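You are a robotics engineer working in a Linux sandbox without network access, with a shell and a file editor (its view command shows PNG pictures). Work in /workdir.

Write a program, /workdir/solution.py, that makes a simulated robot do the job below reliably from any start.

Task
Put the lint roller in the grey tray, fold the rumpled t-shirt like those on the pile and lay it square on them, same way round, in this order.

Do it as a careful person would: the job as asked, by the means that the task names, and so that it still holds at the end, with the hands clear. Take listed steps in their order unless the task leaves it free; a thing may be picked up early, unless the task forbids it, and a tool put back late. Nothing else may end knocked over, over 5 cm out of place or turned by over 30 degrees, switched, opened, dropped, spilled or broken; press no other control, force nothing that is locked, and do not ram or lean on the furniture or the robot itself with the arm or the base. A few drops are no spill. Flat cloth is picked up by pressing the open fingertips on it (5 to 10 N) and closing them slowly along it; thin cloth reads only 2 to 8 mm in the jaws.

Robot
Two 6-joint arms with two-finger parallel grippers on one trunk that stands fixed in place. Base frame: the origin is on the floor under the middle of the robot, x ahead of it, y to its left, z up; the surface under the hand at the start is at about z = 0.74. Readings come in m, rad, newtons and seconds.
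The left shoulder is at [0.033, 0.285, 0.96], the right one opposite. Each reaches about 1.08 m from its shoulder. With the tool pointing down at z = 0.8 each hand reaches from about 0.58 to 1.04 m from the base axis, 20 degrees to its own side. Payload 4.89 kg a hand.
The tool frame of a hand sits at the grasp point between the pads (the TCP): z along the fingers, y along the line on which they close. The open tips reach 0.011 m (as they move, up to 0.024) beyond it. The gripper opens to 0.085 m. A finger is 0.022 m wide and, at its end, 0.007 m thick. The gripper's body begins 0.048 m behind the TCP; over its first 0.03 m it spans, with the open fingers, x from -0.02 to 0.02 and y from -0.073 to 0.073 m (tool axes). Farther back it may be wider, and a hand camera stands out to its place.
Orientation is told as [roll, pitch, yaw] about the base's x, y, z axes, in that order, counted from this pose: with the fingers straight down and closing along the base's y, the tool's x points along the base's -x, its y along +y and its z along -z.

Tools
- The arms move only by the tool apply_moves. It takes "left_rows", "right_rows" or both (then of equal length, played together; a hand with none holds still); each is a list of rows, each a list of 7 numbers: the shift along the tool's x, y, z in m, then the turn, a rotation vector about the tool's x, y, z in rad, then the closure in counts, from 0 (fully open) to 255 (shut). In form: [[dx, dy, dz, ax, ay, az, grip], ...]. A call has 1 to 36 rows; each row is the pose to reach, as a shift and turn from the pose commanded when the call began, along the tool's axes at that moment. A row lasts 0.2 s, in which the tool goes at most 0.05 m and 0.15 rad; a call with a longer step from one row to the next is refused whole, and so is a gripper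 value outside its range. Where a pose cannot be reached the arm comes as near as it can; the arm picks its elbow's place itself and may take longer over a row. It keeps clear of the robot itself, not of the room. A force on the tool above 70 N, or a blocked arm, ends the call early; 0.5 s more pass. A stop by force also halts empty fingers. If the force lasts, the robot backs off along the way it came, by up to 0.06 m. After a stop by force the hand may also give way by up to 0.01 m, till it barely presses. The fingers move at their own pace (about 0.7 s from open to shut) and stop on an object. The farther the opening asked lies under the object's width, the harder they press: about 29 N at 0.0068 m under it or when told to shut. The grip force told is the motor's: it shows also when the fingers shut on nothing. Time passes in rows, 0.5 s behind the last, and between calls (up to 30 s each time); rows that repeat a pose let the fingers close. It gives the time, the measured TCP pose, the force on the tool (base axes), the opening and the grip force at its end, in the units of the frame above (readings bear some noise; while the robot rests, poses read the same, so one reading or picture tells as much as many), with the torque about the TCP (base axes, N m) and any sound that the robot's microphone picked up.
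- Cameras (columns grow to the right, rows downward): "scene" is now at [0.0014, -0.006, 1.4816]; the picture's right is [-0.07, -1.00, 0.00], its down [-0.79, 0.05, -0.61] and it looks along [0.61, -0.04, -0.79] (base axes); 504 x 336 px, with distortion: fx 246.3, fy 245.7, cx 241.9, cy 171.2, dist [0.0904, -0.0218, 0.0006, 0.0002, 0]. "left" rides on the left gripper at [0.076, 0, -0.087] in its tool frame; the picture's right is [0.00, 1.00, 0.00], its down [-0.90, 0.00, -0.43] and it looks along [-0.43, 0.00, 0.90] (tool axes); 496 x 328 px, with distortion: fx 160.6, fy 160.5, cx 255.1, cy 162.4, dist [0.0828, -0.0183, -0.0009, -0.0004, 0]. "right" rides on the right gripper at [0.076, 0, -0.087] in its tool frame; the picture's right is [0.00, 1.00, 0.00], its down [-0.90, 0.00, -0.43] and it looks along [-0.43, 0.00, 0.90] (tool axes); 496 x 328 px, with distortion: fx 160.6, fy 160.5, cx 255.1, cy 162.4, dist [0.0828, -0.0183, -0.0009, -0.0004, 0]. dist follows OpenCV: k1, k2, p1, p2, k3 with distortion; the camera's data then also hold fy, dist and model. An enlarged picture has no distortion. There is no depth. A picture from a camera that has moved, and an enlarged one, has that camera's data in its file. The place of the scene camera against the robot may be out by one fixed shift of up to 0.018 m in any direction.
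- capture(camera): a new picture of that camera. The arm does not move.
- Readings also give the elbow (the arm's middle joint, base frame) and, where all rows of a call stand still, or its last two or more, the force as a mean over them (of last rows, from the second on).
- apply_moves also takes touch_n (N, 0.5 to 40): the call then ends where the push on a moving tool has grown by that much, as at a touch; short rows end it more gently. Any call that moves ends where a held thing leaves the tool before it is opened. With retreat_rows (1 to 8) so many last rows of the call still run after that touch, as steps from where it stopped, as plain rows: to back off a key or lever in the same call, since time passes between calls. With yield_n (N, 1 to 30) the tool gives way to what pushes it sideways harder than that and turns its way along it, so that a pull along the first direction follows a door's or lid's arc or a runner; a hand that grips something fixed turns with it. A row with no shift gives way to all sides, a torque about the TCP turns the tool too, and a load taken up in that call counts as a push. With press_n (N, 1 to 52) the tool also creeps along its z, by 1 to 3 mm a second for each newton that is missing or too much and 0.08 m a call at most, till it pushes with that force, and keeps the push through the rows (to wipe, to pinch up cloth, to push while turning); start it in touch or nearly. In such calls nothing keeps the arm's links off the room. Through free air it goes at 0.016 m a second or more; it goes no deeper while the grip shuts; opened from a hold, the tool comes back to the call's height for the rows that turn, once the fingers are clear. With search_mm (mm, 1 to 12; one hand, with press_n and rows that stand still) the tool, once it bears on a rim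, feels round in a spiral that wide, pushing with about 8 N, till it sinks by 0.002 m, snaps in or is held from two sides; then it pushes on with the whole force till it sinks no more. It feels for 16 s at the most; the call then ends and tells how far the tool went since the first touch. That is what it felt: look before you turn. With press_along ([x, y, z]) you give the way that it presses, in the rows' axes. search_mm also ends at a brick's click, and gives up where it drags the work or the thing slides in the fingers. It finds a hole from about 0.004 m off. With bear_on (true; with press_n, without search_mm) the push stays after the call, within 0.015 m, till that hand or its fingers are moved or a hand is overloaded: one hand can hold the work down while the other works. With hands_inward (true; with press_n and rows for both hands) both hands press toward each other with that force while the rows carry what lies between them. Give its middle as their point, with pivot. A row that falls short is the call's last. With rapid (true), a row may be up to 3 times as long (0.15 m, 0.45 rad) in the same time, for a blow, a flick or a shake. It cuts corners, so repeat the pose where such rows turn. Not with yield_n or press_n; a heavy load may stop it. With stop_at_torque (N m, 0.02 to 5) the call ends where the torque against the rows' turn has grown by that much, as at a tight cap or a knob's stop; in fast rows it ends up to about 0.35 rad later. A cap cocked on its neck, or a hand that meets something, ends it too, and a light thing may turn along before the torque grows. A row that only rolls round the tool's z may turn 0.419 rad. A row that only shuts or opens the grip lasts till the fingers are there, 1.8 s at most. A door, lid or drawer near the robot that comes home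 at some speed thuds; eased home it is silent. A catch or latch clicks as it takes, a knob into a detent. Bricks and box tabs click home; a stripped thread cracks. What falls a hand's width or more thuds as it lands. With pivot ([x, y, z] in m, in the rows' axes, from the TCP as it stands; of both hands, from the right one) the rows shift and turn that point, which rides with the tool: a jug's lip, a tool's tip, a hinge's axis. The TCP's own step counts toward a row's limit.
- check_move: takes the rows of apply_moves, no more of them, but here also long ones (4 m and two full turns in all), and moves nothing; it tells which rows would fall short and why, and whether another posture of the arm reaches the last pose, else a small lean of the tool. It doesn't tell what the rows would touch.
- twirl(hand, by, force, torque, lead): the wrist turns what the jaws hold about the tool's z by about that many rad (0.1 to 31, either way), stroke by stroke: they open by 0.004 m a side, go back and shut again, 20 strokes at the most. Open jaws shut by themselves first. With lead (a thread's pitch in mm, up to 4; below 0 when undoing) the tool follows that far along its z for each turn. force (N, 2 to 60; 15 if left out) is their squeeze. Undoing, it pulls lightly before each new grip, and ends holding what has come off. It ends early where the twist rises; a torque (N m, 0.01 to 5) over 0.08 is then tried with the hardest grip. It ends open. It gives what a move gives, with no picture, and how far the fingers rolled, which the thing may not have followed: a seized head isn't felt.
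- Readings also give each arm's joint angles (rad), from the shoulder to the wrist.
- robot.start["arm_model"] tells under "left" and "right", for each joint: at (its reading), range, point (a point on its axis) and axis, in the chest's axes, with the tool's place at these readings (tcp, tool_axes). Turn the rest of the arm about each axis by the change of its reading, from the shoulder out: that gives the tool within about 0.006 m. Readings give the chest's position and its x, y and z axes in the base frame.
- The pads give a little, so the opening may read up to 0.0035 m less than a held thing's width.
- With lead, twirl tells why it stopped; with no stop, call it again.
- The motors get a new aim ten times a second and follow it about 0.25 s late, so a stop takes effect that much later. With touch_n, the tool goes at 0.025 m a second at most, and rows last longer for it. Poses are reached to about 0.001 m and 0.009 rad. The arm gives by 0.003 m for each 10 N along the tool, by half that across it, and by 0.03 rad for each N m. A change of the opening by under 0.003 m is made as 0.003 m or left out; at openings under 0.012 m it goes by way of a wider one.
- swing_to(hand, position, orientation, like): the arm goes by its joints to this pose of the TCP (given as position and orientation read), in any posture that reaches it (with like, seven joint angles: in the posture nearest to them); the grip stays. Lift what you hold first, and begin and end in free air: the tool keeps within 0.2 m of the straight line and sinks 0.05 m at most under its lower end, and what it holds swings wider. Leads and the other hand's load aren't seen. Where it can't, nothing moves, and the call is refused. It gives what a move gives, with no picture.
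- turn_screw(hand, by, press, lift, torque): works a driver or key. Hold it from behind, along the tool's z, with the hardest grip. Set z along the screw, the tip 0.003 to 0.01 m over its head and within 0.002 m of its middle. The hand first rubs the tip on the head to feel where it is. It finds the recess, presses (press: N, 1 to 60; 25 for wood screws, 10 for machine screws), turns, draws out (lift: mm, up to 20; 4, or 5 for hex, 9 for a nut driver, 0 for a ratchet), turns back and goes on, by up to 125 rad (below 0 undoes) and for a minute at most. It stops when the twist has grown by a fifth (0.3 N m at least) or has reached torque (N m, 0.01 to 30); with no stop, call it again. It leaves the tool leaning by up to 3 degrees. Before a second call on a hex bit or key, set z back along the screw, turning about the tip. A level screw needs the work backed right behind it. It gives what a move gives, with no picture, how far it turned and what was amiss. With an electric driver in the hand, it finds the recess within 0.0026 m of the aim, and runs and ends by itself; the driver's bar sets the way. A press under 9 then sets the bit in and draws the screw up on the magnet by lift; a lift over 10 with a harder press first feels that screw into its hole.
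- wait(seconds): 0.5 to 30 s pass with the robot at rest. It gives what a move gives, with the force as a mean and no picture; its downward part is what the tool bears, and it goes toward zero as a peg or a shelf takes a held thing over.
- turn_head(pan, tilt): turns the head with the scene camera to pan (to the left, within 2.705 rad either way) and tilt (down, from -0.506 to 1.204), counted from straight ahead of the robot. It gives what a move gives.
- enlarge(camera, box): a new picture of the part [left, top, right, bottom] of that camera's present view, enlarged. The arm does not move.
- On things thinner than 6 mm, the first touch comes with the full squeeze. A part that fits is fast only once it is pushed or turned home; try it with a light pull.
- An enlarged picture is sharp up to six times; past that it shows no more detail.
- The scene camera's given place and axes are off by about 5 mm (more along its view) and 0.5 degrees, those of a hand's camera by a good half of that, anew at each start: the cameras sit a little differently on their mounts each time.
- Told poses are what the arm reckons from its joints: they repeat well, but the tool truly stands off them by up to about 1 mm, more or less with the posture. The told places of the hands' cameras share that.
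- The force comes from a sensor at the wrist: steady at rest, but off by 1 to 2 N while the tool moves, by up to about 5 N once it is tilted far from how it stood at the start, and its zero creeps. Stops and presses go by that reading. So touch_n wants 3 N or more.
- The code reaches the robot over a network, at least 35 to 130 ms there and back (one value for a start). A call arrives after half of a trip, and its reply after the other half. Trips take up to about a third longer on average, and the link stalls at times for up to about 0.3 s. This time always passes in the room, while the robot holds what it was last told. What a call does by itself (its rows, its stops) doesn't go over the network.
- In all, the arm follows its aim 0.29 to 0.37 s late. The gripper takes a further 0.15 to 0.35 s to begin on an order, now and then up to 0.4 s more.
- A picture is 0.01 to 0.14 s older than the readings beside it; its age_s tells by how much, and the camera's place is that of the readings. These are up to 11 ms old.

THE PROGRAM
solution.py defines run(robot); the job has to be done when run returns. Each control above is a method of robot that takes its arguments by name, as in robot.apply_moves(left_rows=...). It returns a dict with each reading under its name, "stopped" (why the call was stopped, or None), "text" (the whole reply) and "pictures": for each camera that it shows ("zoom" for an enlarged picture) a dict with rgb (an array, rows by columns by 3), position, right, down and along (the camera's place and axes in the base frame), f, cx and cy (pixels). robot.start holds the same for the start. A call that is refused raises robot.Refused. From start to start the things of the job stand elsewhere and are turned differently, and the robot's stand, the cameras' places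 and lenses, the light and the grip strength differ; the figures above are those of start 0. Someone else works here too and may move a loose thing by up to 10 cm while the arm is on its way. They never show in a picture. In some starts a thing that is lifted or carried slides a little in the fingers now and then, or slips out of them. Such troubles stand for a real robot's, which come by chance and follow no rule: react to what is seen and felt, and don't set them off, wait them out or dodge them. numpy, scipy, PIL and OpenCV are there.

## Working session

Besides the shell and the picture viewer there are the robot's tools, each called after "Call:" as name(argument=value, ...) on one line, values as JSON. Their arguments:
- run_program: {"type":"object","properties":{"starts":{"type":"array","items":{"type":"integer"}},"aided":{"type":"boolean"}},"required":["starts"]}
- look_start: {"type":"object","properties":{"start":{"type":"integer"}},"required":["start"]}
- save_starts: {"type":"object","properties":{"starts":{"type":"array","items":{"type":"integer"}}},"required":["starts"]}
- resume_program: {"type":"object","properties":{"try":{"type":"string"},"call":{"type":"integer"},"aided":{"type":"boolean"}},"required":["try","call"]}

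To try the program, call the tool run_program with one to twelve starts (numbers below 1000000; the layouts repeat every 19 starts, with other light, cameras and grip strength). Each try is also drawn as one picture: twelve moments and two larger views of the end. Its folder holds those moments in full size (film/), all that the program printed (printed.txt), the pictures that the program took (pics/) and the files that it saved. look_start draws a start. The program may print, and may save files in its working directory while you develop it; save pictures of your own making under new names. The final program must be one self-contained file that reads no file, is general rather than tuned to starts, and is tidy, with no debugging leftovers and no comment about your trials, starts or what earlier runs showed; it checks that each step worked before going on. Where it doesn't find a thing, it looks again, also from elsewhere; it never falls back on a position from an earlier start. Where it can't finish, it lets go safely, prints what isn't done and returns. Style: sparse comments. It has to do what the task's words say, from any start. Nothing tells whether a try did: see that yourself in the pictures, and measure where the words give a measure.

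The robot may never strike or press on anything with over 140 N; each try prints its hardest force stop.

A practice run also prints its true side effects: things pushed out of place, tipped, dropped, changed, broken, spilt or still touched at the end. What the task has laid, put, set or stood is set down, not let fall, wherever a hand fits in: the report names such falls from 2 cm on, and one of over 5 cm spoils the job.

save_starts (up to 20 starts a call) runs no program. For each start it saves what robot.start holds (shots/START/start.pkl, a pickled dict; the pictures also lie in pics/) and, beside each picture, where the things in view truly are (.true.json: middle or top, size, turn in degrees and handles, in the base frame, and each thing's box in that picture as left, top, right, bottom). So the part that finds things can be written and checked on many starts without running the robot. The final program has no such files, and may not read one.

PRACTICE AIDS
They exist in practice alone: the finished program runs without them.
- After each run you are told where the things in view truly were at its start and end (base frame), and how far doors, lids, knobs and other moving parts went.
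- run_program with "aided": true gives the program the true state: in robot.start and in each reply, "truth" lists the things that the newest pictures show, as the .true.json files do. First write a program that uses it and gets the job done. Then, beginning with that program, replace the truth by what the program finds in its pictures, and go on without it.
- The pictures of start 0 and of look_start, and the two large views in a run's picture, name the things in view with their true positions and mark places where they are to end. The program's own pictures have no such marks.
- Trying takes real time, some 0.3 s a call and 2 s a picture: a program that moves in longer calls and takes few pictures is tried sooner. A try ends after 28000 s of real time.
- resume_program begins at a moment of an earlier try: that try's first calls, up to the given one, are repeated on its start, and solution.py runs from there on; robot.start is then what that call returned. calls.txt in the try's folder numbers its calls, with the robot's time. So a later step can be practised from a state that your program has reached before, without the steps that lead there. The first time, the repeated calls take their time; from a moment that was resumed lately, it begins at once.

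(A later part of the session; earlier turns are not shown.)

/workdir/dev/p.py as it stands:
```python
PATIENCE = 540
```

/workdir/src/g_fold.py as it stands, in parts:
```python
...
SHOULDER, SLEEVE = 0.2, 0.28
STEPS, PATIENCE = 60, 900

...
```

View /workdir/v/m.png

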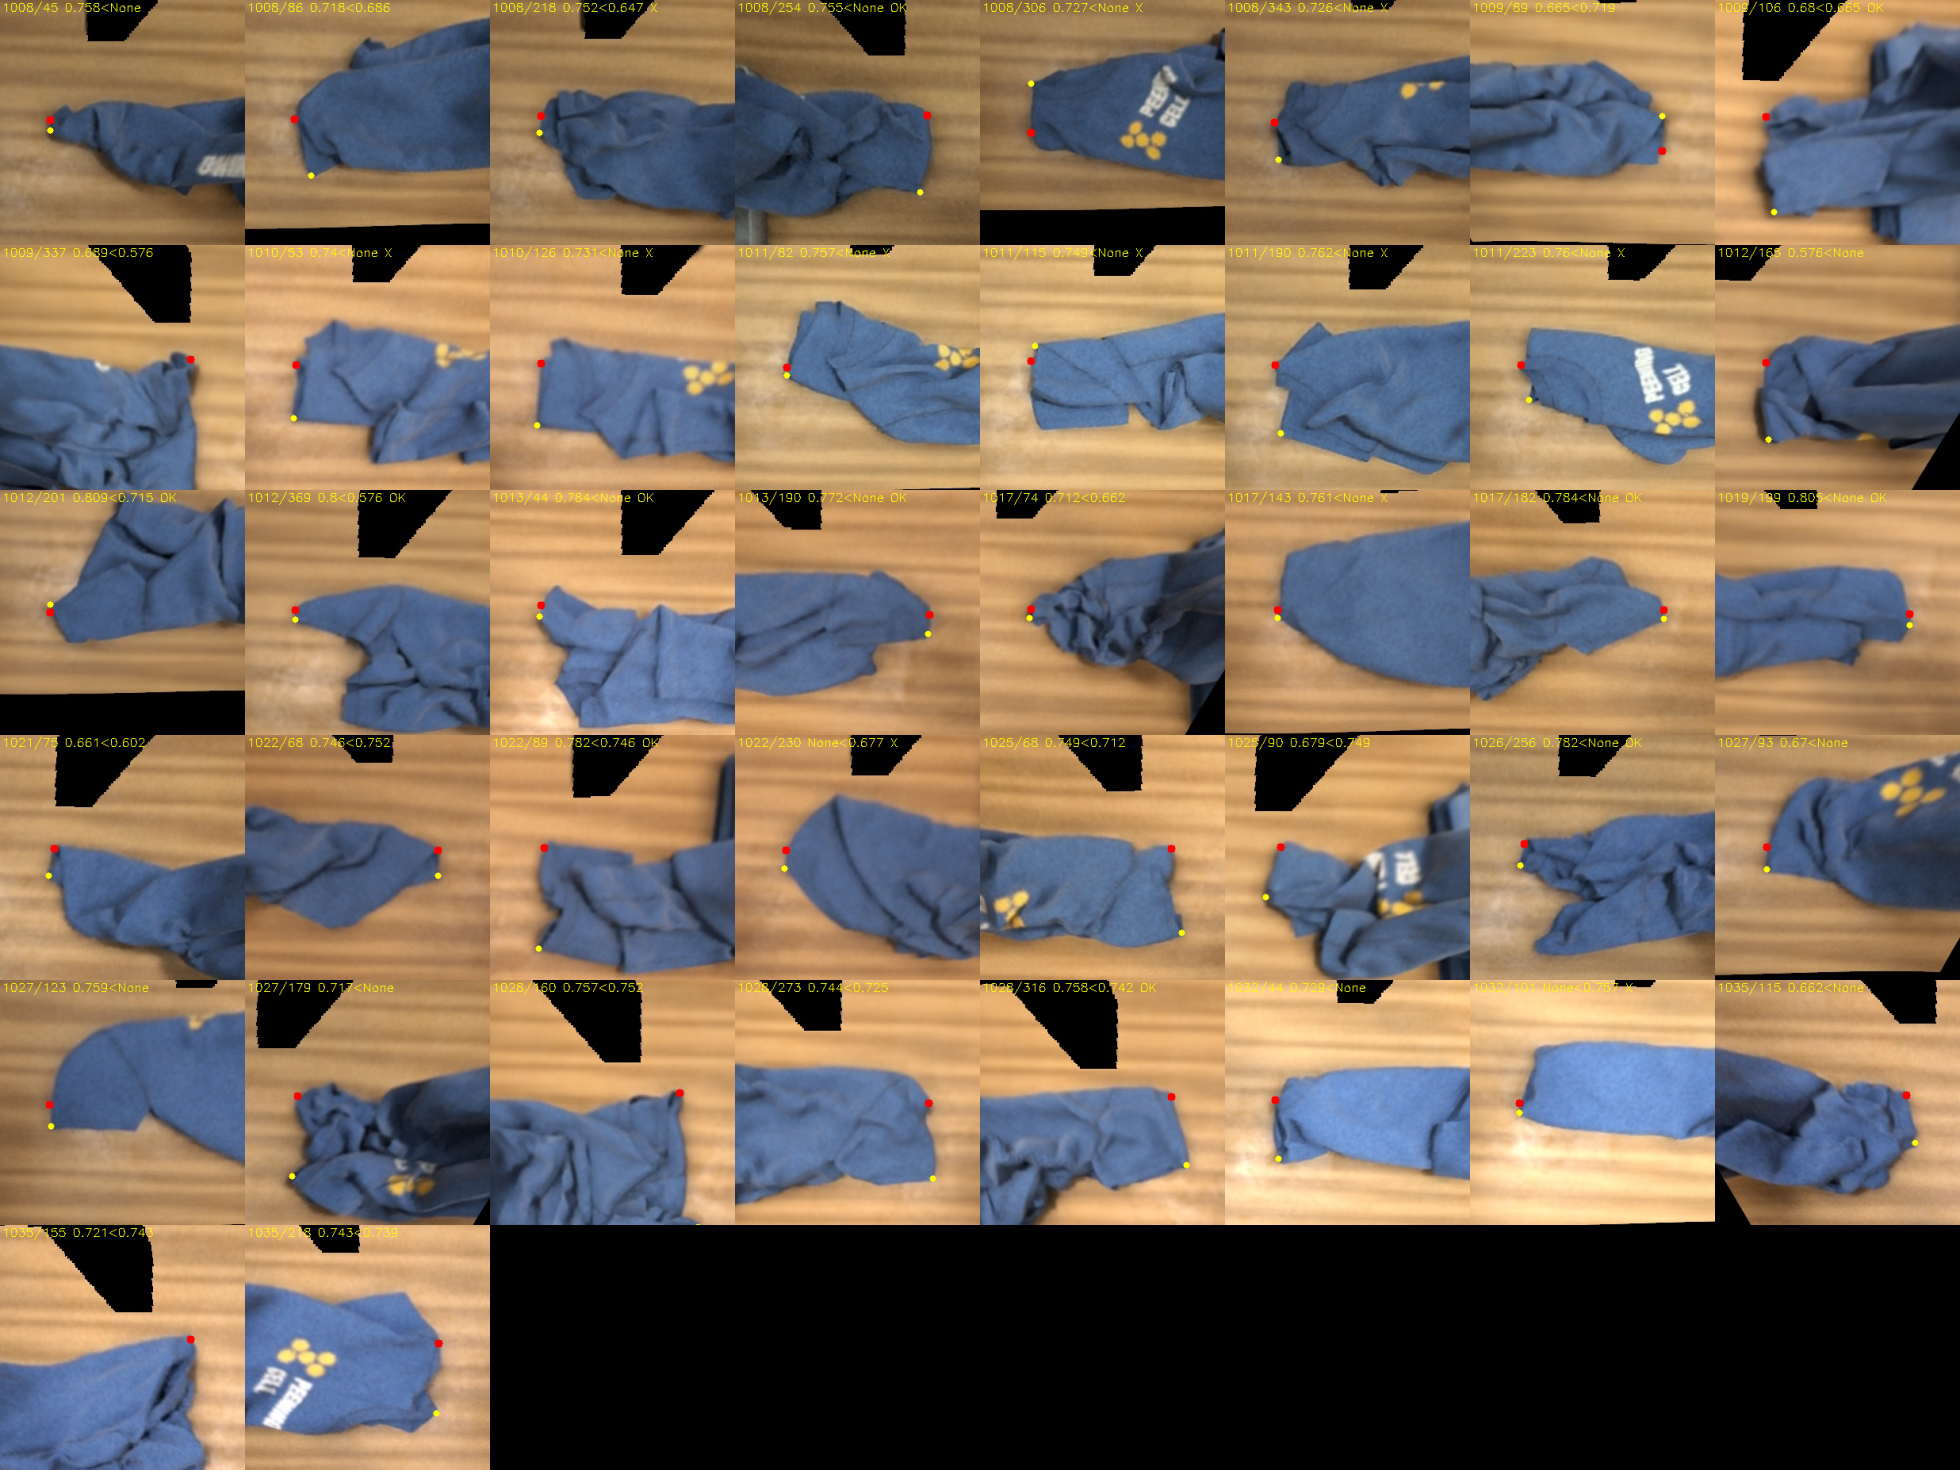

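```bash
cd /workdir; sed -i 's/^STEPS, PATIENCE = 60, 900/STEPS, PATIENCE = 60, 1500/' src/g_fold.py; cat dev/build.py; python3 dev/build.py final; wc solution.py; awk 'length>130{print FILENAME":"NR": "length}' solution.py | wc -l; awk 'length>130{print NR": "$0}' solution.py; sed -n 1,60p solution.py; cat src/c_view.py
```

```text
import sys,glob
src=''.join(open(f).read() for f in sorted(glob.glob('/workdir/src/*.py')))
if len(sys.argv)>1 and sys.argv[1]=='final':
    src=''.join(l for l in src.splitlines(True) if not l.rstrip().endswith('#D'))
else:
    for f in sys.argv[1:]: src+='\n'+open(f).read()
    src+='\n'+open('/workdir/dev/harness.py').read()
compile(src,'solution.py','exec')
open('/workdir/solution.py','w').write(src)
 1728 10465 86731 solution.py
9
976:                 options.append((abs(lean) + 0.2 * abs(turn) + 0.1 * abs(yaw), h, tool(yaw, lean), spot, tool(yaw + turn, lean), turn))
1000:             self.go(Leg({h: Goal(at(grip, above))}, 0.03), Leg({h: Goal(at(spot, above), laid)}), Leg({h: Goal(spot + 0.035 * UP)}, 0.03))
1035:             grip = at(self.tray.place(-0.03 * np.cos(self.roller_yaw - self.tray.yaw), self.tray.width / 2 - 0.004), self.z + 0.036)
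1336:         """Drag the taut shirt away from the robot onto the table and let go. What the drag cannot draw out is left at its start."""
1364:         self.go(Leg({OTHER[h]: Goal(opening=0.05)}), Leg({OTHER[h]: Goal(at(hands.p[OTHER[h]], max(hands.p[OTHER[h]][2], self.z + 0.25)))}),
1439:         return [self.abreast(taut, way * (length - 0.013), length + 0.05), self.abreast(taut, way * (length - 0.006), length + 0.005, 0.03),
1465:             for first, x, (shift, tilt) in itertools.product(takes, np.arange(max(near + 0.28, 0.6), near + 0.17, -0.025), shifts):
1499:         collar, miss = shirt.fit(top_part(-0.11, 0.11), np.add.outer((-np.pi / 2, np.pi / 2), np.arange(-0.4, 0.41, 0.08)).ravel())
1564:         self.go(self.abreast(take, -0.05 * (side < 0), 0.45, turn=turn), *self.swing(take, above, 0.57, turn), first, Leg(left=Goal(), rows=3))
"""Lint roller into the tray; then spread the t-shirt, fold it and lay it on the pile."""
import itertools

import numpy as np
import cv2
from scipy import ndimage, optimize
from scipy.spatial.transform import Rotation

HANDS = ('left', 'right')
SIDE = {'left': 1, 'right': -1}
OTHER = {'left': 'right', 'right': 'left'}
UP = np.array([0.0, 0.0, 1.0])
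DOWNWARD = np.diag([-1.0, 1.0, -1.0])
OPEN, SHUT = 0.085, 0.0


class Trouble(Exception):
    """A step did not work out."""


class OutOfReach(Trouble):
    """A step cannot be begun as the shirt lies."""


# ---------------------------------------------------------------- geometry

def unit(v):
    v = np.asarray(v, float)
    return v / max(np.linalg.norm(v), 1e-9)


def norm(v):
    return float(np.linalg.norm(v))


def at(xy, z):
    return np.array([xy[0], xy[1], z], float)


def heading(v):
    return float(np.arctan2(v[1], v[0]))


def along(angle):
    return np.array([np.cos(angle), np.sin(angle)])


def across(v):
    return np.array([-v[1], v[0]])


def wrap(angle, period=2 * np.pi):
    return (angle + period / 2) % period - period / 2


def rotation(rotvec):
    return cv2.Rodrigues(np.asarray(rotvec, float))[0]


def rotvec(matrix):


# ---------------------------------------------------------------- pictures

def project(picture, points):
    d = np.asarray(points, np.float32) - np.asarray(picture['position'], np.float32)
    axes = np.array([picture['right'], picture['down'], picture['along']], np.float32)
    x, y, z = np.moveaxis(d @ axes.T, -1, 0)
    z = np.maximum(z, 1e-3)
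    x, y = np.clip(x / z, -2.2, 2.2), np.clip(y / z, -2.2, 2.2)
    if picture.get('dist') is not None:
        k1, k2, p1, p2, k3 = np.float32(picture['dist'])
        r2 = np.minimum(x * x + y * y, 3.2)
        k = 1 + r2 * (k1 + r2 * (k2 + r2 * k3))
        x, y = (x * k + 2 * p1 * x * y + p2 * (r2 + 2 * x * x),
                y * k + p1 * (r2 + 2 * y * y) + 2 * p2 * x * y)
    return np.stack([picture['cx'] + picture['f'] * x, picture['cy'] + picture.get('fy', picture['f']) * y], -1)


class Grid:
    """A map of a level plane: rows run with x, columns with y."""

    def __init__(self, low, high, cell):
        self.low, self.cell = np.array(low, float), cell
        self.shape = tuple(np.ceil((np.array(high) - self.low) / cell).astype(int) + 1)
        self.xy = np.float32(self.low + cell * np.moveaxis(np.indices(self.shape), 0, -1))

    def pixels(self, xy):
        return ((np.asarray(xy) - self.low) / self.cell)[..., ::-1]

    def places(self, pixels):
        return self.low + self.cell * np.asarray(pixels, float)[..., ::-1]

    def fill(self, polygon):
        mask = np.zeros(self.shape, np.uint8)
        cv2.fillPoly(mask, [np.int32(np.round(16 * self.pixels(polygon)))], 1, shift=4)
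        return mask > 0

    def disc(self, radius):
        size = 2 * max(1, int(round(radius / self.cell))) + 1
        return cv2.getStructuringElement(cv2.MORPH_ELLIPSE, (size, size))

    def morph(self, mask, kind, radius):
        return cv2.morphologyEx(np.uint8(mask), kind, self.disc(radius)) > 0

    def blobs(self, mask, least):
        """Connected parts of at least that area, the largest first."""
        count, labels, stats, _ = cv2.connectedComponentsWithStats(np.uint8(mask))
        order = 1 + np.argsort(-stats[1:, cv2.CC_STAT_AREA])
        return [labels == i for i in order if stats[i, cv2.CC_STAT_AREA] * self.cell ** 2 >= least]

    def area(self, mask):
        return np.count_nonzero(mask) * self.cell ** 2

    def outline(self, mask):
        contours = cv2.findContours(np.uint8(mask), cv2.RETR_EXTERNAL, cv2.CHAIN_APPROX_NONE)[0]
        return self.places(max(contours, key=len)[:, 0])

    def view(self, picture, z):
        """The picture's colours on the plane at height z, and where they are valid."""
        uv = np.float32(project(picture, np.dstack([self.xy, np.full(self.shape, z, np.float32)])))
        rgb = cv2.remap(picture['rgb'], uv, None, cv2.INTER_LINEAR)
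        seen = cv2.remap(np.uint8(~picture['hidden']), uv, None, cv2.INTER_NEAREST) > 0
        return rgb, seen


def tint(rgb):
    """Above 0 for blue, below 0 for wood, near 0 for grey and white."""
    rgb = np.float32(rgb)
    return (rgb[..., 2] - rgb[..., 0]) / (rgb[..., 2] + rgb[..., 0] + 12)


def robot_mask(picture, hands):
    """Where the arms and grippers stand in a picture."""
    mask = np.zeros(picture['rgb'].shape[:2], np.uint8)
    balls = []
    for h in HANDS:
        p, R = hands.pose(h)
        found = hands.arm[h].solve(p, R)
        own = norm(p + R @ [0.076, 0, -0.087] - picture['position']) < 0.03
        if found is not None:
            chain = list(found[1][:-1]) + [p - 0.15 * R[:, 2]]
            for a, b, radius in zip(chain, chain[1:], (0.085, 0.075, 0.068, 0.062, 0.062, 0.055)):
                balls += [(a + u * (b - a), radius) for u in np.linspace(0, 1, 3 + int(norm(b - a) / 0.03))]
            balls += [(chain[5] - 0.04 * R[:, 2], 0.06), (chain[1] + 0.3 * (chain[1] - chain[2]), 0.08)]
        if not own:
            balls.append((p + R @ [0.07, 0, -0.095], 0.04))
        half = hands.gap(h) / 2
        tip = tip_length(2 * half)
        parts = [[(x, y, z) for x in (-0.03, 0.03) for y in (-0.04, 0.04) for z in (-0.15, -0.052)]]
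        for s in (-1, 1):
            parts.append([(x, s * (half + y), z) for x in (-0.013, 0.013) for y in (-0.002, 0.012)
                          for z in (tip + 0.002, tip - 0.045)])
            parts.append([(x, s * y, z) for x in (-0.021, 0.021)
                          for y, z in ((half - 0.002, tip - 0.04), (half + 0.03, tip - 0.042), (0.075, -0.07), (0, -0.085))])
        for part in parts:
            corners = p + np.array(part) @ R.T
            if np.any((corners - picture['position']) @ picture['along'] > 0.02):
                pairs = [a + u * (b - a) for a in corners for b in corners for u in (0.2, 0.4)]
                ahead = [q for q in pairs + list(corners) if (q - picture['position']) @ picture['along'] > 0.01]
                cv2.fillConvexPoly(mask, cv2.convexHull(np.int32(project(picture, np.array(ahead)))), 1)
    ring = np.array([along(a) for a in np.linspace(0, 2 * np.pi, 12, endpoint=False)])
    for centre, radius in balls:
        sight = centre - picture['position']
        if sight @ picture['along'] > 0.3 * norm(sight) and norm(sight) > 1.2 * radius:
            a = unit(np.cross(sight, picture['down']))
            rim = centre + 1.08 * radius * (ring[:, :1] * a + ring[:, 1:] * np.cross(unit(sight), a))
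            cv2.fillConvexPoly(mask, cv2.convexHull(np.int32(project(picture, rim))), 1)
    return mask > 0
```

```bash
cd /workdir; awk 'length>130{print FILENAME": "FNR": "$0}' src/*.py | grep -v '#D' ; grep -n 'note(\|save(\|true_\|_tb\|PATIENCE' solution.py | head -20
```

```text
src/e_job.py: 240:                 options.append((abs(lean) + 0.2 * abs(turn) + 0.1 * abs(yaw), h, tool(yaw, lean), spot, tool(yaw + turn, lean), turn))
src/e_job.py: 265:             self.go(Leg({h: Goal(at(grip, above))}, 0.03), Leg({h: Goal(at(spot, above), laid)}), Leg({h: Goal(spot + 0.035 * UP)}, 0.03))
src/e_job.py: 302:             grip = at(self.tray.place(-0.03 * np.cos(self.roller_yaw - self.tray.yaw), self.tray.width / 2 - 0.004), self.z + 0.036)
src/f_cloth.py: 297:         """Drag the taut shirt away from the robot onto the table and let go. What the drag cannot draw out is left at its start."""
src/f_cloth.py: 325:         self.go(Leg({OTHER[h]: Goal(opening=0.05)}), Leg({OTHER[h]: Goal(at(hands.p[OTHER[h]], max(hands.p[OTHER[h]][2], self.z + 0.25)))}),
src/g_fold.py: 62:         return [self.abreast(taut, way * (length - 0.013), length + 0.05), self.abreast(taut, way * (length - 0.006), length + 0.005, 0.03),
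src/g_fold.py: 88:             for first, x, (shift, tilt) in itertools.product(takes, np.arange(max(near + 0.28, 0.6), near + 0.17, -0.025), shifts):
src/g_fold.py: 125:         collar, miss = shirt.fit(top_part(-0.11, 0.11), np.add.outer((-np.pi / 2, np.pi / 2), np.arange(-0.4, 0.41, 0.08)).ravel())
src/g_fold.py: 192:         self.go(self.abreast(take, -0.05 * (side < 0), 0.45, turn=turn), *self.swing(take, above, 0.57, turn), first, Leg(left=Goal(), rows=3))
1385:STEPS, PATIENCE = 60, 1500
1603:        return PATIENCE - self.hands.now['clock']
```

```bash
cd /workdir; (time TWO=1 timeout 240 python3 dev/t13.py 7 1 2) 2>&1 | tail -25 | cut -c1-200
```

```text
# push 0.374 0.212 0.0 0.085
   pile [0. 0.]
clock 315 176 [('room', 0), ('shake', 170), ('turn', 25), ('turn2', 25), ('halve', 25), ('pile', 57), ('redo', 0), ('home', 13)] cpu 5.5
===== 2 -1
# push 0.035 -0.03 0.0 0.085
   first: line [0.86 0.38] sleeve [0.42 0.4 ] near 0.42
   open: out 0.28 collar [ 0.69 -0.02] room [-0.06  0.81] cover 1.0
# halve [array([0.45272104, 0.29749274]), array([0.85074916, 0.33716159])] -84.308 [0.7   0.325] -90.0 1.0
# goal [ 0.672 -0.203] 0.32
# push 0.035 0.03 0.0 0.085
   pile [0. 0.]
clock 287 170 [('room', 8), ('shake', 163), ('turn', 24), ('turn2', 24), ('halve', 20), ('pile', 39), ('redo', 0), ('home', 9)] cpu 3.4
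===== 2 1
# push 0.035 -0.03 0.0 0.085
   first: line [0.86 0.38] sleeve [0.49 0.14] near 0.42
   open: out 0.25 collar [0.68 0.65] room [-0.06  0.81] cover 1.0
# halve [array([0.51035543, 0.29782112]), array([0.90835038, 0.33782131])] -84.261 [0.7   0.056] -90.0 -1.0
# goal [ 0.672 -0.203] 0.96
# push 0.035 0.03 0.0 0.085
   pile [0. 0.]
clock 287 170 [('room', 8), ('shake', 163), ('turn', 25), ('turn2', 24), ('halve', 20), ('pile', 39), ('redo', 0), ('home', 9)] cpu 3.4

real	0m25.633s
user	0m24.997s
sys	0m0.436s
```

```bash
cd /workdir; diff -r old/src_024 src | cut -c1-220; sed -n 236,242p src/e_job.py; sed -n 263,267p src/e_job.py; sed -n 300,304p src/e_job.py; sed -n 323,328p src/f_cloth.py; sed -n 58,65p src/g_fold.py; sed -n 86,90p src/g_fold.py; sed -n 123,127p src/g_fold.py; sed -n 190,194p src/g_fold.py
```

```text
diff -r old/src_024/d_find.py src/d_find.py
305a306,315
>     def trailing_tip(self, y, side):
>         """The last and sharpest corner of cloth that a hand at y has dragged toward that side; None if too little trails."""
>         ends = self.outline[(y - self.outline[:, 1]) * side > 0.1]
>         if not len(ends):
>             return None
>         ahead = self.points[:, 1] * side - min(ends[:, 1] * side)
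>         middle = self.points[ahead < 0.2].mean(0)
>         fullness = np.array([np.sum(np.linalg.norm(self.points - end, axis=1) < 0.035) for end in ends]) * self.grid.cell ** 2
>         return ends[np.argmax(np.linalg.norm(ends - middle - (0, 0.65 * side), axis=1) - 42 * fullness)]
> 
diff -r old/src_024/f_cloth.py src/f_cloth.py
70c70,71
<     def tighten(self, which):
---
>     def tighten(self, which, least=5):
>         """Close further where the jaws press too little, or stand at the asked opening and so cannot follow the cloth."""
75c76,77
<             loose = {h: min(hands.opening[h], hands.gap(h)) - 0.0033 for h in which if hands.squeeze(h) < 5}
---
>             loose = {h: min(hands.opening[h], hands.gap(h)) - 0.0033 for h in which
>                      if hands.squeeze(h) < least or hands.gap(h) < hands.opening[h] + 0.0006}
137a140
>         self.tighten(HANDS, 2.5)
250,251c253,254
<                 ends = [] if shirt is None else shirt.outline[(hands.p[h][1] - shirt.outline[:, 1]) * SIDE[h] > 0.1]
<                 if not len(ends):
---
>                 tip = shirt and shirt.trailing_tip(hands.p[h][1], SIDE[h])
>                 if tip is None:
253d255
<                 tip = ends[np.argmax(np.linalg.norm(ends - hands.p[h][:2], axis=1))]
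302c304,305
<         self.let_go(along(line.yaw))
---
>         forearms_high = self.lean_for(self.abreast(line, 0.045, 0.045)) < 0.7
>         self.let_go(along(line.yaw), 0.045 if forearms_high else 0.025)
diff -r old/src_024/g_fold.py src/g_fold.py
7c7
< STEPS, PATIENCE = 60, 900
---
> STEPS, PATIENCE = 60, 1500
                yaw, turn = wrap(roller.yaw + flip), wrap(self.tray.yaw + ahead - roller.yaw)
                if abs(yaw) > 2.2 or abs(yaw + turn) > 2.9:
                    continue
                spot = at(self.tray.centre + BALANCE * along(roller.yaw + turn), grip[2] + TRAY_FLOOR)
                options.append((abs(lean) + 0.2 * abs(turn) + 0.1 * abs(yaw), h, tool(yaw, lean), spot, tool(yaw + turn, lean), turn))
        for _, h, R, spot, laid, turn in sorted(options, key=lambda option: option[0]):
            if all(self.hands.arm[h].reaches(p + dz * UP, pose) for p, pose in ((grip, R), (spot, laid)) for dz in (0, 0.12)):
                raise Trouble('the fingers are not on the roll')
            above = self.z + 0.15
            self.go(Leg({h: Goal(at(grip, above))}, 0.03), Leg({h: Goal(at(spot, above), laid)}), Leg({h: Goal(spot + 0.035 * UP)}, 0.03))
            self.roller_yaw = yaw
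            self.go(Leg({h: Goal(spot - 0.003 * UP)}, 0.004), touch_n=4)
            if norm(shift) < 0.025:
                return
            grip = at(self.tray.place(-0.03 * np.cos(self.roller_yaw - self.tray.yaw), self.tray.width / 2 - 0.004), self.z + 0.036)
            R = self.hands.arm['left'].lean_to_reach(grip + at(shift, 0), tool(self.tray.yaw), 0.5)
            if R is None:
            return None
        h = max(holding, key=lambda h: hands.p[h][2])
        self.go(Leg({OTHER[h]: Goal(opening=0.05)}), Leg({OTHER[h]: Goal(at(hands.p[OTHER[h]], max(hands.p[OTHER[h]][2], self.z + 0.25)))}),
                Leg({OTHER[h]: self.rest(OTHER[h])}))
        return h if hands.holds(h) else None


    def halving(self, line, way):
        """Legs that lay the hanging halves down, the collar first, and end at the line; way tells where the collar points."""
        length, taut = self.home.length, Box(line.centre, 0, line.width + STRETCH, line.yaw)
        return [self.abreast(taut, way * (length - 0.013), length + 0.05), self.abreast(taut, way * (length - 0.006), length + 0.005, 0.03),
                self.abreast(taut, way * 0.02, 0.06, 0.035), self.abreast(line, 0, 0.038, 0.02)]

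    def halving_swing(self, take, lay, way):
            low = min(max(goal.corners()[:, 1].max() + 0.04, -0.1), high)
            shifts = [(0.0, 0.0)] + [(0.06, tilt) for tilt in (0.0, 0.25) if high - low > 0.08 + tilt / 2]
            for first, x, (shift, tilt) in itertools.product(takes, np.arange(max(near + 0.28, 0.6), near + 0.17, -0.025), shifts):
                (take, lean), way = takes[first], first * side
                y = low + shift + length / 2 - collar_side * (length / 2 - 0.018)
    def halved(self, shirt):
        """The frame and length of a shirt that lies well folded in half, else None. Its middle lies between collar and print."""
        collar, miss = shirt.fit(top_part(-0.11, 0.11), np.add.outer((-np.pi / 2, np.pi / 2), np.arange(-0.4, 0.41, 0.08)).ravel())
        frame, length, uneven = shirt.back_edge(collar)
        widths = abs(shirt.sides(frame, [0.03 - length])[:, 0])
        first, *legs = self.folding(line, side)
        above = Box(line.place(side * 0.055, 0), 0, line.width + STRETCH, line.yaw)
        self.go(self.abreast(take, -0.05 * (side < 0), 0.45, turn=turn), *self.swing(take, above, 0.57, turn), first, Leg(left=Goal(), rows=3))
        self.check_hold(*HANDS)
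        self.picture('scene') #D
```

```bash
cd /workdir; cat src/f_cloth.py
```

```text
# ---------------------------------------------------------------- handling cloth

INWARD = {'left': -np.pi / 2, 'right': np.pi / 2}
THIN, DOUBLE = 0.0034, 0.007
WALL = 0.135


class ClothHands(Bench):
    """Ways to take, hang and lay cloth."""

    released = ()

    def stances(self, h, xy, yaw, z, play):
        """Poses whose shut fingertips touch that place, the most upright and least turned first."""
        arm = self.hands.arm[h]
        outward = wrap(heading(xy - arm.base[:2]) - yaw, np.pi)
        turns = np.linspace(0, np.clip(outward, -play, play), 1 + int(min(abs(outward), play) / 0.1))
        for turn, lean in sorted(itertools.product(turns, np.arange(-14, 15) * 0.05), key=lambda t: 2 * abs(t[0]) + abs(t[1])):
            R = tool(yaw + turn, lean)
            p = at(xy - 0.008 * R[:2, 2], z + fingertip_depth(R, SHUT))
            if arm.reaches(p, R) and arm.reaches(p + 0.08 * UP, R):
                yield 2 * abs(turn) + abs(lean), p, R

    def stand(self, grips, z, play):
        """A pose for each grip, such that the arms keep clear of each other."""
        hands = self.hands
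        options = [list(itertools.islice(self.stances(h, xy, yaw, z, play), 24)) for h, (xy, yaw) in grips.items()]
        for choice in sorted(itertools.product(*options), key=lambda choice: sum(option[0] for option in choice)):
            poses = {h: option[1:] for h, option in zip(grips, choice)}
            if all(hands.clearance({h: (poses[h][0] + dz * UP, poses[h][1]) if h in poses else (hands.p[h], hands.R[h])
                                    for h in HANDS}) > 0.003 for dz in (0, 0.08)):
                return poses
        raise OutOfReach('the shirt cannot be reached there')

    def pinch(self, grips, opening, span=0.05, play=0.3, z=None, heap=False):
        """Press on the cloth and gather it. The jaws stop short of shut: a full squeeze knots the layers."""
        hands = self.hands
        poses = self.stand(grips, self.z if z is None else z, play)
        raised = {h: 0.4 * (opening - THIN) for h in grips}

        def pressing(width, up=0.0):
            rise = tip_length(width) - tip_length(SHUT) + up
            return {h: Goal(p + (rise + raised[h]) * UP, opening=width) for h, (p, _) in poses.items()}
        self.go(Leg({h: Goal(p + (0.17 if heap else 0.08) * UP, R, span) for h, (p, R) in poses.items()}, FAST))
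        idle = {h: hands.force(h)[2] for h in grips}
        if heap:
            self.go(Leg(pressing(span, 0.05)))
            self.go(Leg(pressing(span), 0.005), touch_n=9)
            raised = {h: raised[h] + hands.p[h][2] - pressing(span)[h].p[2] for h in grips}
        else:
            self.go(Leg(pressing(span, 0.02)), Leg(pressing(span), 0.008))
        for again in (True, True, False):
            push = {h: hands.force(h)[2] - idle[h] for h in grips}
            raised = {h: max(raised[h] + 0.00035 * np.clip(push[h] - 8, -6, 25), -0.006) for h in grips}
            if min(push.values()) > 4.5 or not again:
                break
            self.go(Leg(pressing(span)))
        widths = np.linspace(span, opening, 1 + int(round((span - opening) / 0.009)))[1:]
        self.go(*[Leg(pressing(width)) for width in widths[:-1]], Leg(pressing(opening, 0.0015)),
                Leg(pressing(opening, 0.005)))
        note('pinch', {h: (grips[h][0], push[h], 1000 * raised[h], 1000 * hands.gap(h), hands.squeeze(h), hands.force(h)[2] - idle[h]) for h in grips}) #D
        for lift in (0.012, 0.04):
            self.tighten(grips)
            self.go(Leg({h: Goal(hands.p[h] + lift * UP) for h in grips}, 0.02))
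        self.tighten(grips)
        self.check_hold(*grips)

    def tighten(self, which, least=5):
        """Close further where the jaws press too little, or stand at the asked opening and so cannot follow the cloth."""
        hands = self.hands
        if any(hands.squeeze(h) < 1.5 and hands.gap(h) > hands.opening[h] + 0.002 for h in which):
            self.go(Leg({h: Goal() for h in which}))
        for _ in range(2):
            loose = {h: min(hands.opening[h], hands.gap(h)) - 0.0033 for h in which
                     if hands.squeeze(h) < least or hands.gap(h) < hands.opening[h] + 0.0006}
            loose = {h: Goal(opening=max(opening, SHUT)) for h, opening in loose.items() if opening > -0.0003}
            if not loose:
                return
            self.go(Leg(loose))
            note('tightened', {h: (1000 * hands.opening[h], 1000 * hands.gap(h), hands.squeeze(h)) for h in loose}) #D

    def check_hold(self, *which):
        note('hold', {h: (1000 * self.hands.gap(h), self.hands.squeeze(h)) for h in which}) #D
        for h in which:
            if not self.hands.holds(h):
                raise Trouble(f'the {h} hand does not hold the shirt')

    def at_tip(self, h, tip, inward, inset=0.018):
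        """A grip just inside a tip of the outline that closes across the tip, the open fingers clear of pile and tray."""
        spot, middle = tip + inset * inward, 0.5 * INWARD[h]
        for box in (self.pile, self.tray):
            ahead, left = box.local(spot)
            if abs(ahead) < box.length / 2 + 0.02:
                spot = box.place(ahead, np.sign(left) * max(abs(left), box.width / 2 + 0.042))
        return spot, middle + wrap(heading(inward) - middle, np.pi)

    def ends_of(self, line, turn=INWARD, ahead=0.0):
        """Grips at both ends of a line that runs across its heading."""
        ends = {h: line.place(ahead, SIDE[h] * line.width / 2) for h in HANDS}
        return {h: (xy, self.hands.arm[h].within_roll(xy, line.yaw + turn[h])) for h, xy in ends.items()}

    def abreast(self, line, ahead, height, pace=0.048, turn=INWARD):
        """Both hands side by side, the line's width apart, at that place along its heading."""
        goals = {}
        for h, (xy, yaw) in self.ends_of(line, turn, ahead).items():
            p, R = at(xy, self.z + height), tool(yaw)
            leaning = self.hands.arm[h].lean_to_reach(p, R)
            goals[h] = Goal(p if leaning is None else p - tip_length(SHUT) * (leaning - R)[:, 2], R)
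        return Leg(goals, pace)

    def lean_for(self, *legs):
        """The most that a hand must lean at the ends of these legs; infinite where no lean will do."""
        leans = []
        for leg in legs:
            try:
                poses = self.hands.posture({h: (goal.p, goal.R) for h, goal in leg.goals.items()}, {})
            except Trouble:
                return np.inf
            if self.hands.clearance(poses) < 0:
                return np.inf
            leans += [np.arccos(min(-R[2, 2], 1)) for _, R in poses.values()]
        return max(leans)

    def swing(self, line, to, height, turn=INWARD):
        """Legs that carry and turn the line between the hands to another place."""
        steps = max(2, int(abs(to.yaw - line.yaw) / 0.3))
        return [self.abreast(Box(line.centre + u * (to.centre - line.centre), 0, to.width, line.yaw + u * (to.yaw - line.yaw)),
                             0, height, turn=turn) for u in np.arange(1, steps + 1) / steps]

    def tauten(self, line, ahead, height, tension, most):
        """Draw the hands apart till the cloth between them pulls with that force."""
        hands = self.hands

        def pull():
            return (hands.force('right') - hands.force('left'))[:2] @ across(along(line.yaw)) / 2
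        self.go(self.abreast(line, ahead, height))
        self.check_hold(*HANDS)
        self.tighten(HANDS, 2.5)
        slack, felt = pull(), 0.0
        while line.width < most:
            line.width += 0.026 if felt < 0.5 else np.clip((tension - felt) / 90, 0.008, 0.025)
            self.go(self.abreast(line, ahead, height))
            felt = pull() - slack
            note('taut', line.width, felt, hands.squeeze('left'), hands.squeeze('right')) #D
            if felt > tension - 0.3:
                return
        raise Trouble('the shirt does not come taut between the hands')

    def let_go(self, way, stroke=0.045):
        """Open a little and stroke the held edge down flat."""
        p, step = dict(self.hands.p), at(way, 0)
        self.released = [p[h][:2] for h in HANDS]
        self.go(Leg({h: Goal(p[h] + 0.012 * step + 0.002 * UP, opening=0.03) for h in HANDS}, rows=3),
                Leg({h: Goal(p[h] + stroke * step + 0.004 * UP) for h in HANDS}, 0.02),
                Leg({h: Goal(p[h] + 0.7 * stroke * step + 0.1 * UP) for h in HANDS}))

    def room(self):
        """The right and left bounds of the free part of the table."""
        return self.pile.corners()[:, 1].max(), self.tray.corners()[:, 1].min()

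    def centred(self, right, left):
        """The y nearest to the robot's middle that leaves that much room on either side."""
        low, high = self.room()
        return np.clip(0.0, low + right, high - left) if low + right < high - left else (low + right + high - left) / 2

    def free_part(self):
        grid = self.grid
        return self.on_table(grid, 0.002) & ~grid.fill(self.pile.corners(0.016)) & ~grid.fill(self.tray.corners())

    def see_shirt(self, pictures):
        """The steepest views give the outline; where the views agree tells it from what only stands over the table."""
        grid, free = self.grid, self.free_part()
        top = Map(grid, pictures, self.z + 0.006)
        save('top', top.rgb) #D
        note('truth', true_shirt() and (true_shirt()['own_corners'], true_shirt()['neck'], true_shirt()['lies_open'], true_shirt()['top_z'])) #D
        parts = grid.blobs(agreed_cloth(grid, pictures, top.z, free), 0.004)
        if not parts:
            return None
        sure = ndimage.binary_fill_holes(parts[0])
        sharp = grid.blobs(top.cloth(free) & grid.morph(sure, cv2.MORPH_DILATE, 0.025) | sure, 0.004)[0]
        return Shirt(top, ndimage.binary_fill_holes(sharp), sure)

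    def look_at(self, x, y):
        goals = {h: self.over(h, (min(x, 0.8), y + 0.21 * SIDE[h]), 0.42) for h in HANDS}
        self.go(Leg({h: Goal(goal.p, tool(INWARD[h]), OPEN) for h, goal in goals.items()}, FAST))
        pictures = [self.picture(h) for h in HANDS]
        seen = find_table(Map(self.grid, pictures, self.z))
        if seen is not None and seen[0] < self.table[0]:
            self.table = (seen[0], *self.table[1:])
        return self.see_shirt(pictures)

    def look(self, place):
        """The shirt as the free hands' cameras see it from above; None if it is not on the free part of the table."""
        near, (right, left) = self.table[0], self.room()
        for x, y in (place, (near + 0.3, right + 0.05), (near + 0.3, left - 0.2)):
            shirt = self.look_at(x, y)
            if shirt is not None:
                middle = (shirt.outline.min(0) + shirt.outline.max(0)) / 2
                return shirt if shirt.whole or norm(middle - (x, y)) < 0.04 else self.look_at(*middle) or shirt
        return None

    def take_up(self, shirt):
        """One hand takes the shirt by an end that was not just held, or off the pile if it is not seen. Returns the hand."""
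        if shirt is None:
            spot, z = self.pile.place(self.dice.uniform(-0.1, 0.05), self.dice.uniform(0.04, 0.11)), self.pile_z
            grips = {h: (spot, 0.0) for h in HANDS}
        else:
            reach = np.min([np.linalg.norm(self.grid.xy - arm.base[:2], axis=2) for arm in self.hands.arm.values()], 0)
            fresh = np.all([np.linalg.norm(self.grid.xy - xy, axis=2) > 0.14 for xy in self.released], 0)
            spot, z = shirt.sharpest_tip(self.free_part() & (reach < 1.01) & fresh), self.z
            grips = {h: self.at_tip(h, spot, shirt.inward(spot), self.dice.uniform(0.014, 0.028)) for h in HANDS}
        effort = {h: next(self.stances(h, *grips[h], z, 1.6), [np.inf])[0] + self.dice.uniform(0, 0.4) for h in HANDS}
        h = min(HANDS, key=effort.get)
        self.go(Leg({OTHER[h]: self.rest(OTHER[h])}, FAST))
        self.pinch({h: grips[h]}, 0.0038, play=1.6, z=z, heap=True)
        self.released = ()
        return h

    def hang(self, h, y, height=0.84):
        """Raise this hand till the shirt hangs free, as near to that y as it reaches."""
        arm, near = self.hands.arm[h], self.table[0]
        p = np.array([max(near + 0.2, 0.55), y, self.z + height])
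        while arm.lean_to_reach(p, tool()) is None and abs(p[1] - arm.base[1]) > 0.01:
            p[:2] = max(p[0] - 0.012, near + 0.12), p[1] + 0.01 * np.sign(arm.base[1] - p[1])
        self.go(Leg({h: Goal(at(self.hands.p[h], max(self.hands.p[h][2], self.z + 0.3)))}),
                Leg({h: Goal(p, tool()), OTHER[h]: self.rest(OTHER[h])}), Leg({h: Goal()}, rows=2))
        self.check_hold(h)
        return p[:2]

    def trail(self, h, height):
        """Hang the shirt, drag its lowest tip straight and lay the lower end down. Returns the other hand's view of that."""
        right, left = self.room()
        x, y = self.hang(h, max(right + 0.12, -0.12) if h == 'left' else min(max(right + 0.42, 0.1), left - 0.12), height)
        note('hang', self.hands.p[h], true_shirt() and (true_shirt()['own_corners'], true_shirt()['neck'])) #D
        run = np.clip(left + 0.03 - y, 0.32, 0.45) if h == 'left' else 0.45
        view = self.over(OTHER[h], (x + 0.03, y - (0.39 - run) / 2 * SIDE[h]), 0.33)
        inward = max(self.table[0] + 0.2 - x, 0)
        touch, drag, lay = (Goal((x + part * inward, y + part * run * SIDE[h], self.z + height - drop))
                            for part, drop in ((0.03, 0.135), (0.58, 0.16), (1, 0.05 + 0.72 * run)))
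        self.go(Leg({h: touch}), Leg({h: drag}, 0.04), Leg({h: lay, OTHER[h]: view}))
        return view

    def take_lowest(self, h):
        """The other hand takes the lower end of the shirt that this one holds; a short hang needs a lower trail."""
        other, hands = OTHER[h], self.hands
        for height in (0.84, 0.6):
            view = self.trail(h, height)
            for inset in (0.018, 0.026, 0.034):
                self.check_hold(h)
                shirt = self.see_shirt([self.picture(other)])
                tip = shirt and shirt.trailing_tip(hands.p[h][1], SIDE[h])
                if tip is None:
                    break
                try:
                    return self.pinch({other: self.at_tip(other, tip, shirt.inward(tip), inset)}, THIN, play=1.6)
                except Trouble as trouble:
                    print('Trying the lower end again:', trouble)
                    note('TROUBLE', trouble) #D
                self.go(Leg({other: Goal(hands.p[other] + 0.03 * UP, opening=0.05)}),
                        Leg({h: Goal(hands.p[h] - 0.04 * UP), other: view}))
            self.go(Leg({other: self.rest(other)}, FAST))
        raise Trouble('the lower end of the shirt could not be taken')

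    def put_down(self, h):
        """This hand lays its end down and lets go, while the other holds on."""
        other, hands = OTHER[h], self.hands
        right, left = self.room()
        x = max(self.table[0] + 0.18, min(hands.p[h][0], 0.7))
        y = np.clip(hands.p[other][1] + 0.35 * SIDE[h], right + 0.1, left - 0.1)
        aside = (x, y - 0.35 * SIDE[h], np.clip(hands.p[other][2], self.z + 0.12, self.z + 0.3))
        self.go(Leg({h: Goal((x, y, self.z + 0.1)), other: Goal(aside)}), Leg({h: Goal(opening=0.05)}, rows=2),
                Leg({h: Goal((x, y + 0.05 * SIDE[h], self.z + 0.25))}))

    def stretch(self, offset, yaw, length, slack, depth, tension, overhang):
        """Hold the shirt taut between the hands. Returns the line at which they are to lay it, as far off as they reach."""
        hands = self.hands
        near, far = self.table[:2]
        sweep = 0.25 * np.sin(yaw)
        y = self.centred(0.375 - offset + max(sweep, 0), 0.375 + offset + max(-sweep, 0))
        line = Box((min(near + depth + 0.16, far - WALL - length / 2 * abs(np.sin(yaw))), y), 0, length, yaw)
        while line.centre[0] > near and self.lean_for(self.abreast(line, 0.045, 0.045)) > (
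                0.3 if line.centre[0] > near + depth - overhang else 0.9):
            line.centre[0] -= 0.01
        most, line.width = length + 0.14, length - slack
        self.go(Leg({h: Goal(at(hands.p[h], max(hands.p[h][2], self.z + 0.22))) for h in HANDS}))
        self.tauten(line, max(self.run_up(line, depth), near + 0.08 - line.centre[0]), depth + 0.1, tension, most)
        self.picture('scene') #D
        return line

    def run_up(self, line, depth):
        """How far before the line the drag begins."""
        return max(-depth - 0.16, (0.29 + line.width / 2 * abs(np.sin(line.yaw)) - line.centre[0]) / np.cos(line.yaw))

    def lay_out(self, line, depth, tension):
        """Drag the taut shirt away from the robot onto the table and let go. What the drag cannot draw out is left at its start."""
        start = self.run_up(line, depth)
        legs = [self.abreast(line, start, min(depth + 0.03, -start - 0.04)), self.abreast(line, -0.14, 0.1),
                self.abreast(line, 0, 0.055, 0.03)]
        line.width -= 0.01 * tension + 0.01
        self.go(*legs, self.abreast(line, 0, 0.042))
        self.check_hold(*HANDS)
        forearms_high = self.lean_for(self.abreast(line, 0.045, 0.045)) < 0.7
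        self.let_go(along(line.yaw), 0.045 if forearms_high else 0.025)

    def lay_aside(self, h):
        """Lay the shirt that this hand holds in a heap on the free part of the table."""
        y = self.centred(0.3, 0.2)
        x = self.hang(h, y)[0]
        x = max(x, self.table[0] + 0.2)
        self.go(Leg({h: Goal((x, y, self.z + 0.62))}), Leg({h: Goal((x + 0.1, y, self.z + 0.12))}))

    def keep_hold(self):
        """After a mishap: one hand at most holds on, and only where the shirt is in the air. Returns that hand."""
        hands = self.hands
        holding = [h for h in HANDS if hands.holds(h)]
        self.go(Leg({h: Goal(hands.p[h] + 0.03 * UP, opening=None if h in holding else 0.05) for h in HANDS}))
        if not any(hands.p[h][2] > self.z + 0.16 or hands.p[h][1] < self.room()[0] for h in holding):
            if holding:
                self.go(Leg({h: Goal(at(hands.p[h], self.z + 0.045)) for h in holding}))
            self.open_up()
            return None
        h = max(holding, key=lambda h: hands.p[h][2])
        self.go(Leg({OTHER[h]: Goal(opening=0.05)}), Leg({OTHER[h]: Goal(at(hands.p[OTHER[h]], max(hands.p[OTHER[h]][2], self.z + 0.25)))}),
                Leg({OTHER[h]: self.rest(OTHER[h])}))
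        return h if hands.holds(h) else None

    def put_all_down(self):
        """Whatever is still held is laid on the free part of the table; the hands end open and raised."""
        h = self.keep_hold()
        if h is not None:
            self.lay_aside(h)
        self.open_up()

    def open_up(self):
        hands = self.hands
        self.go(Leg({h: Goal(opening=0.05) for h in HANDS}),
                Leg({h: Goal(at(hands.p[h], max(hands.p[h][2], self.z + 0.25))) for h in HANDS}))
```

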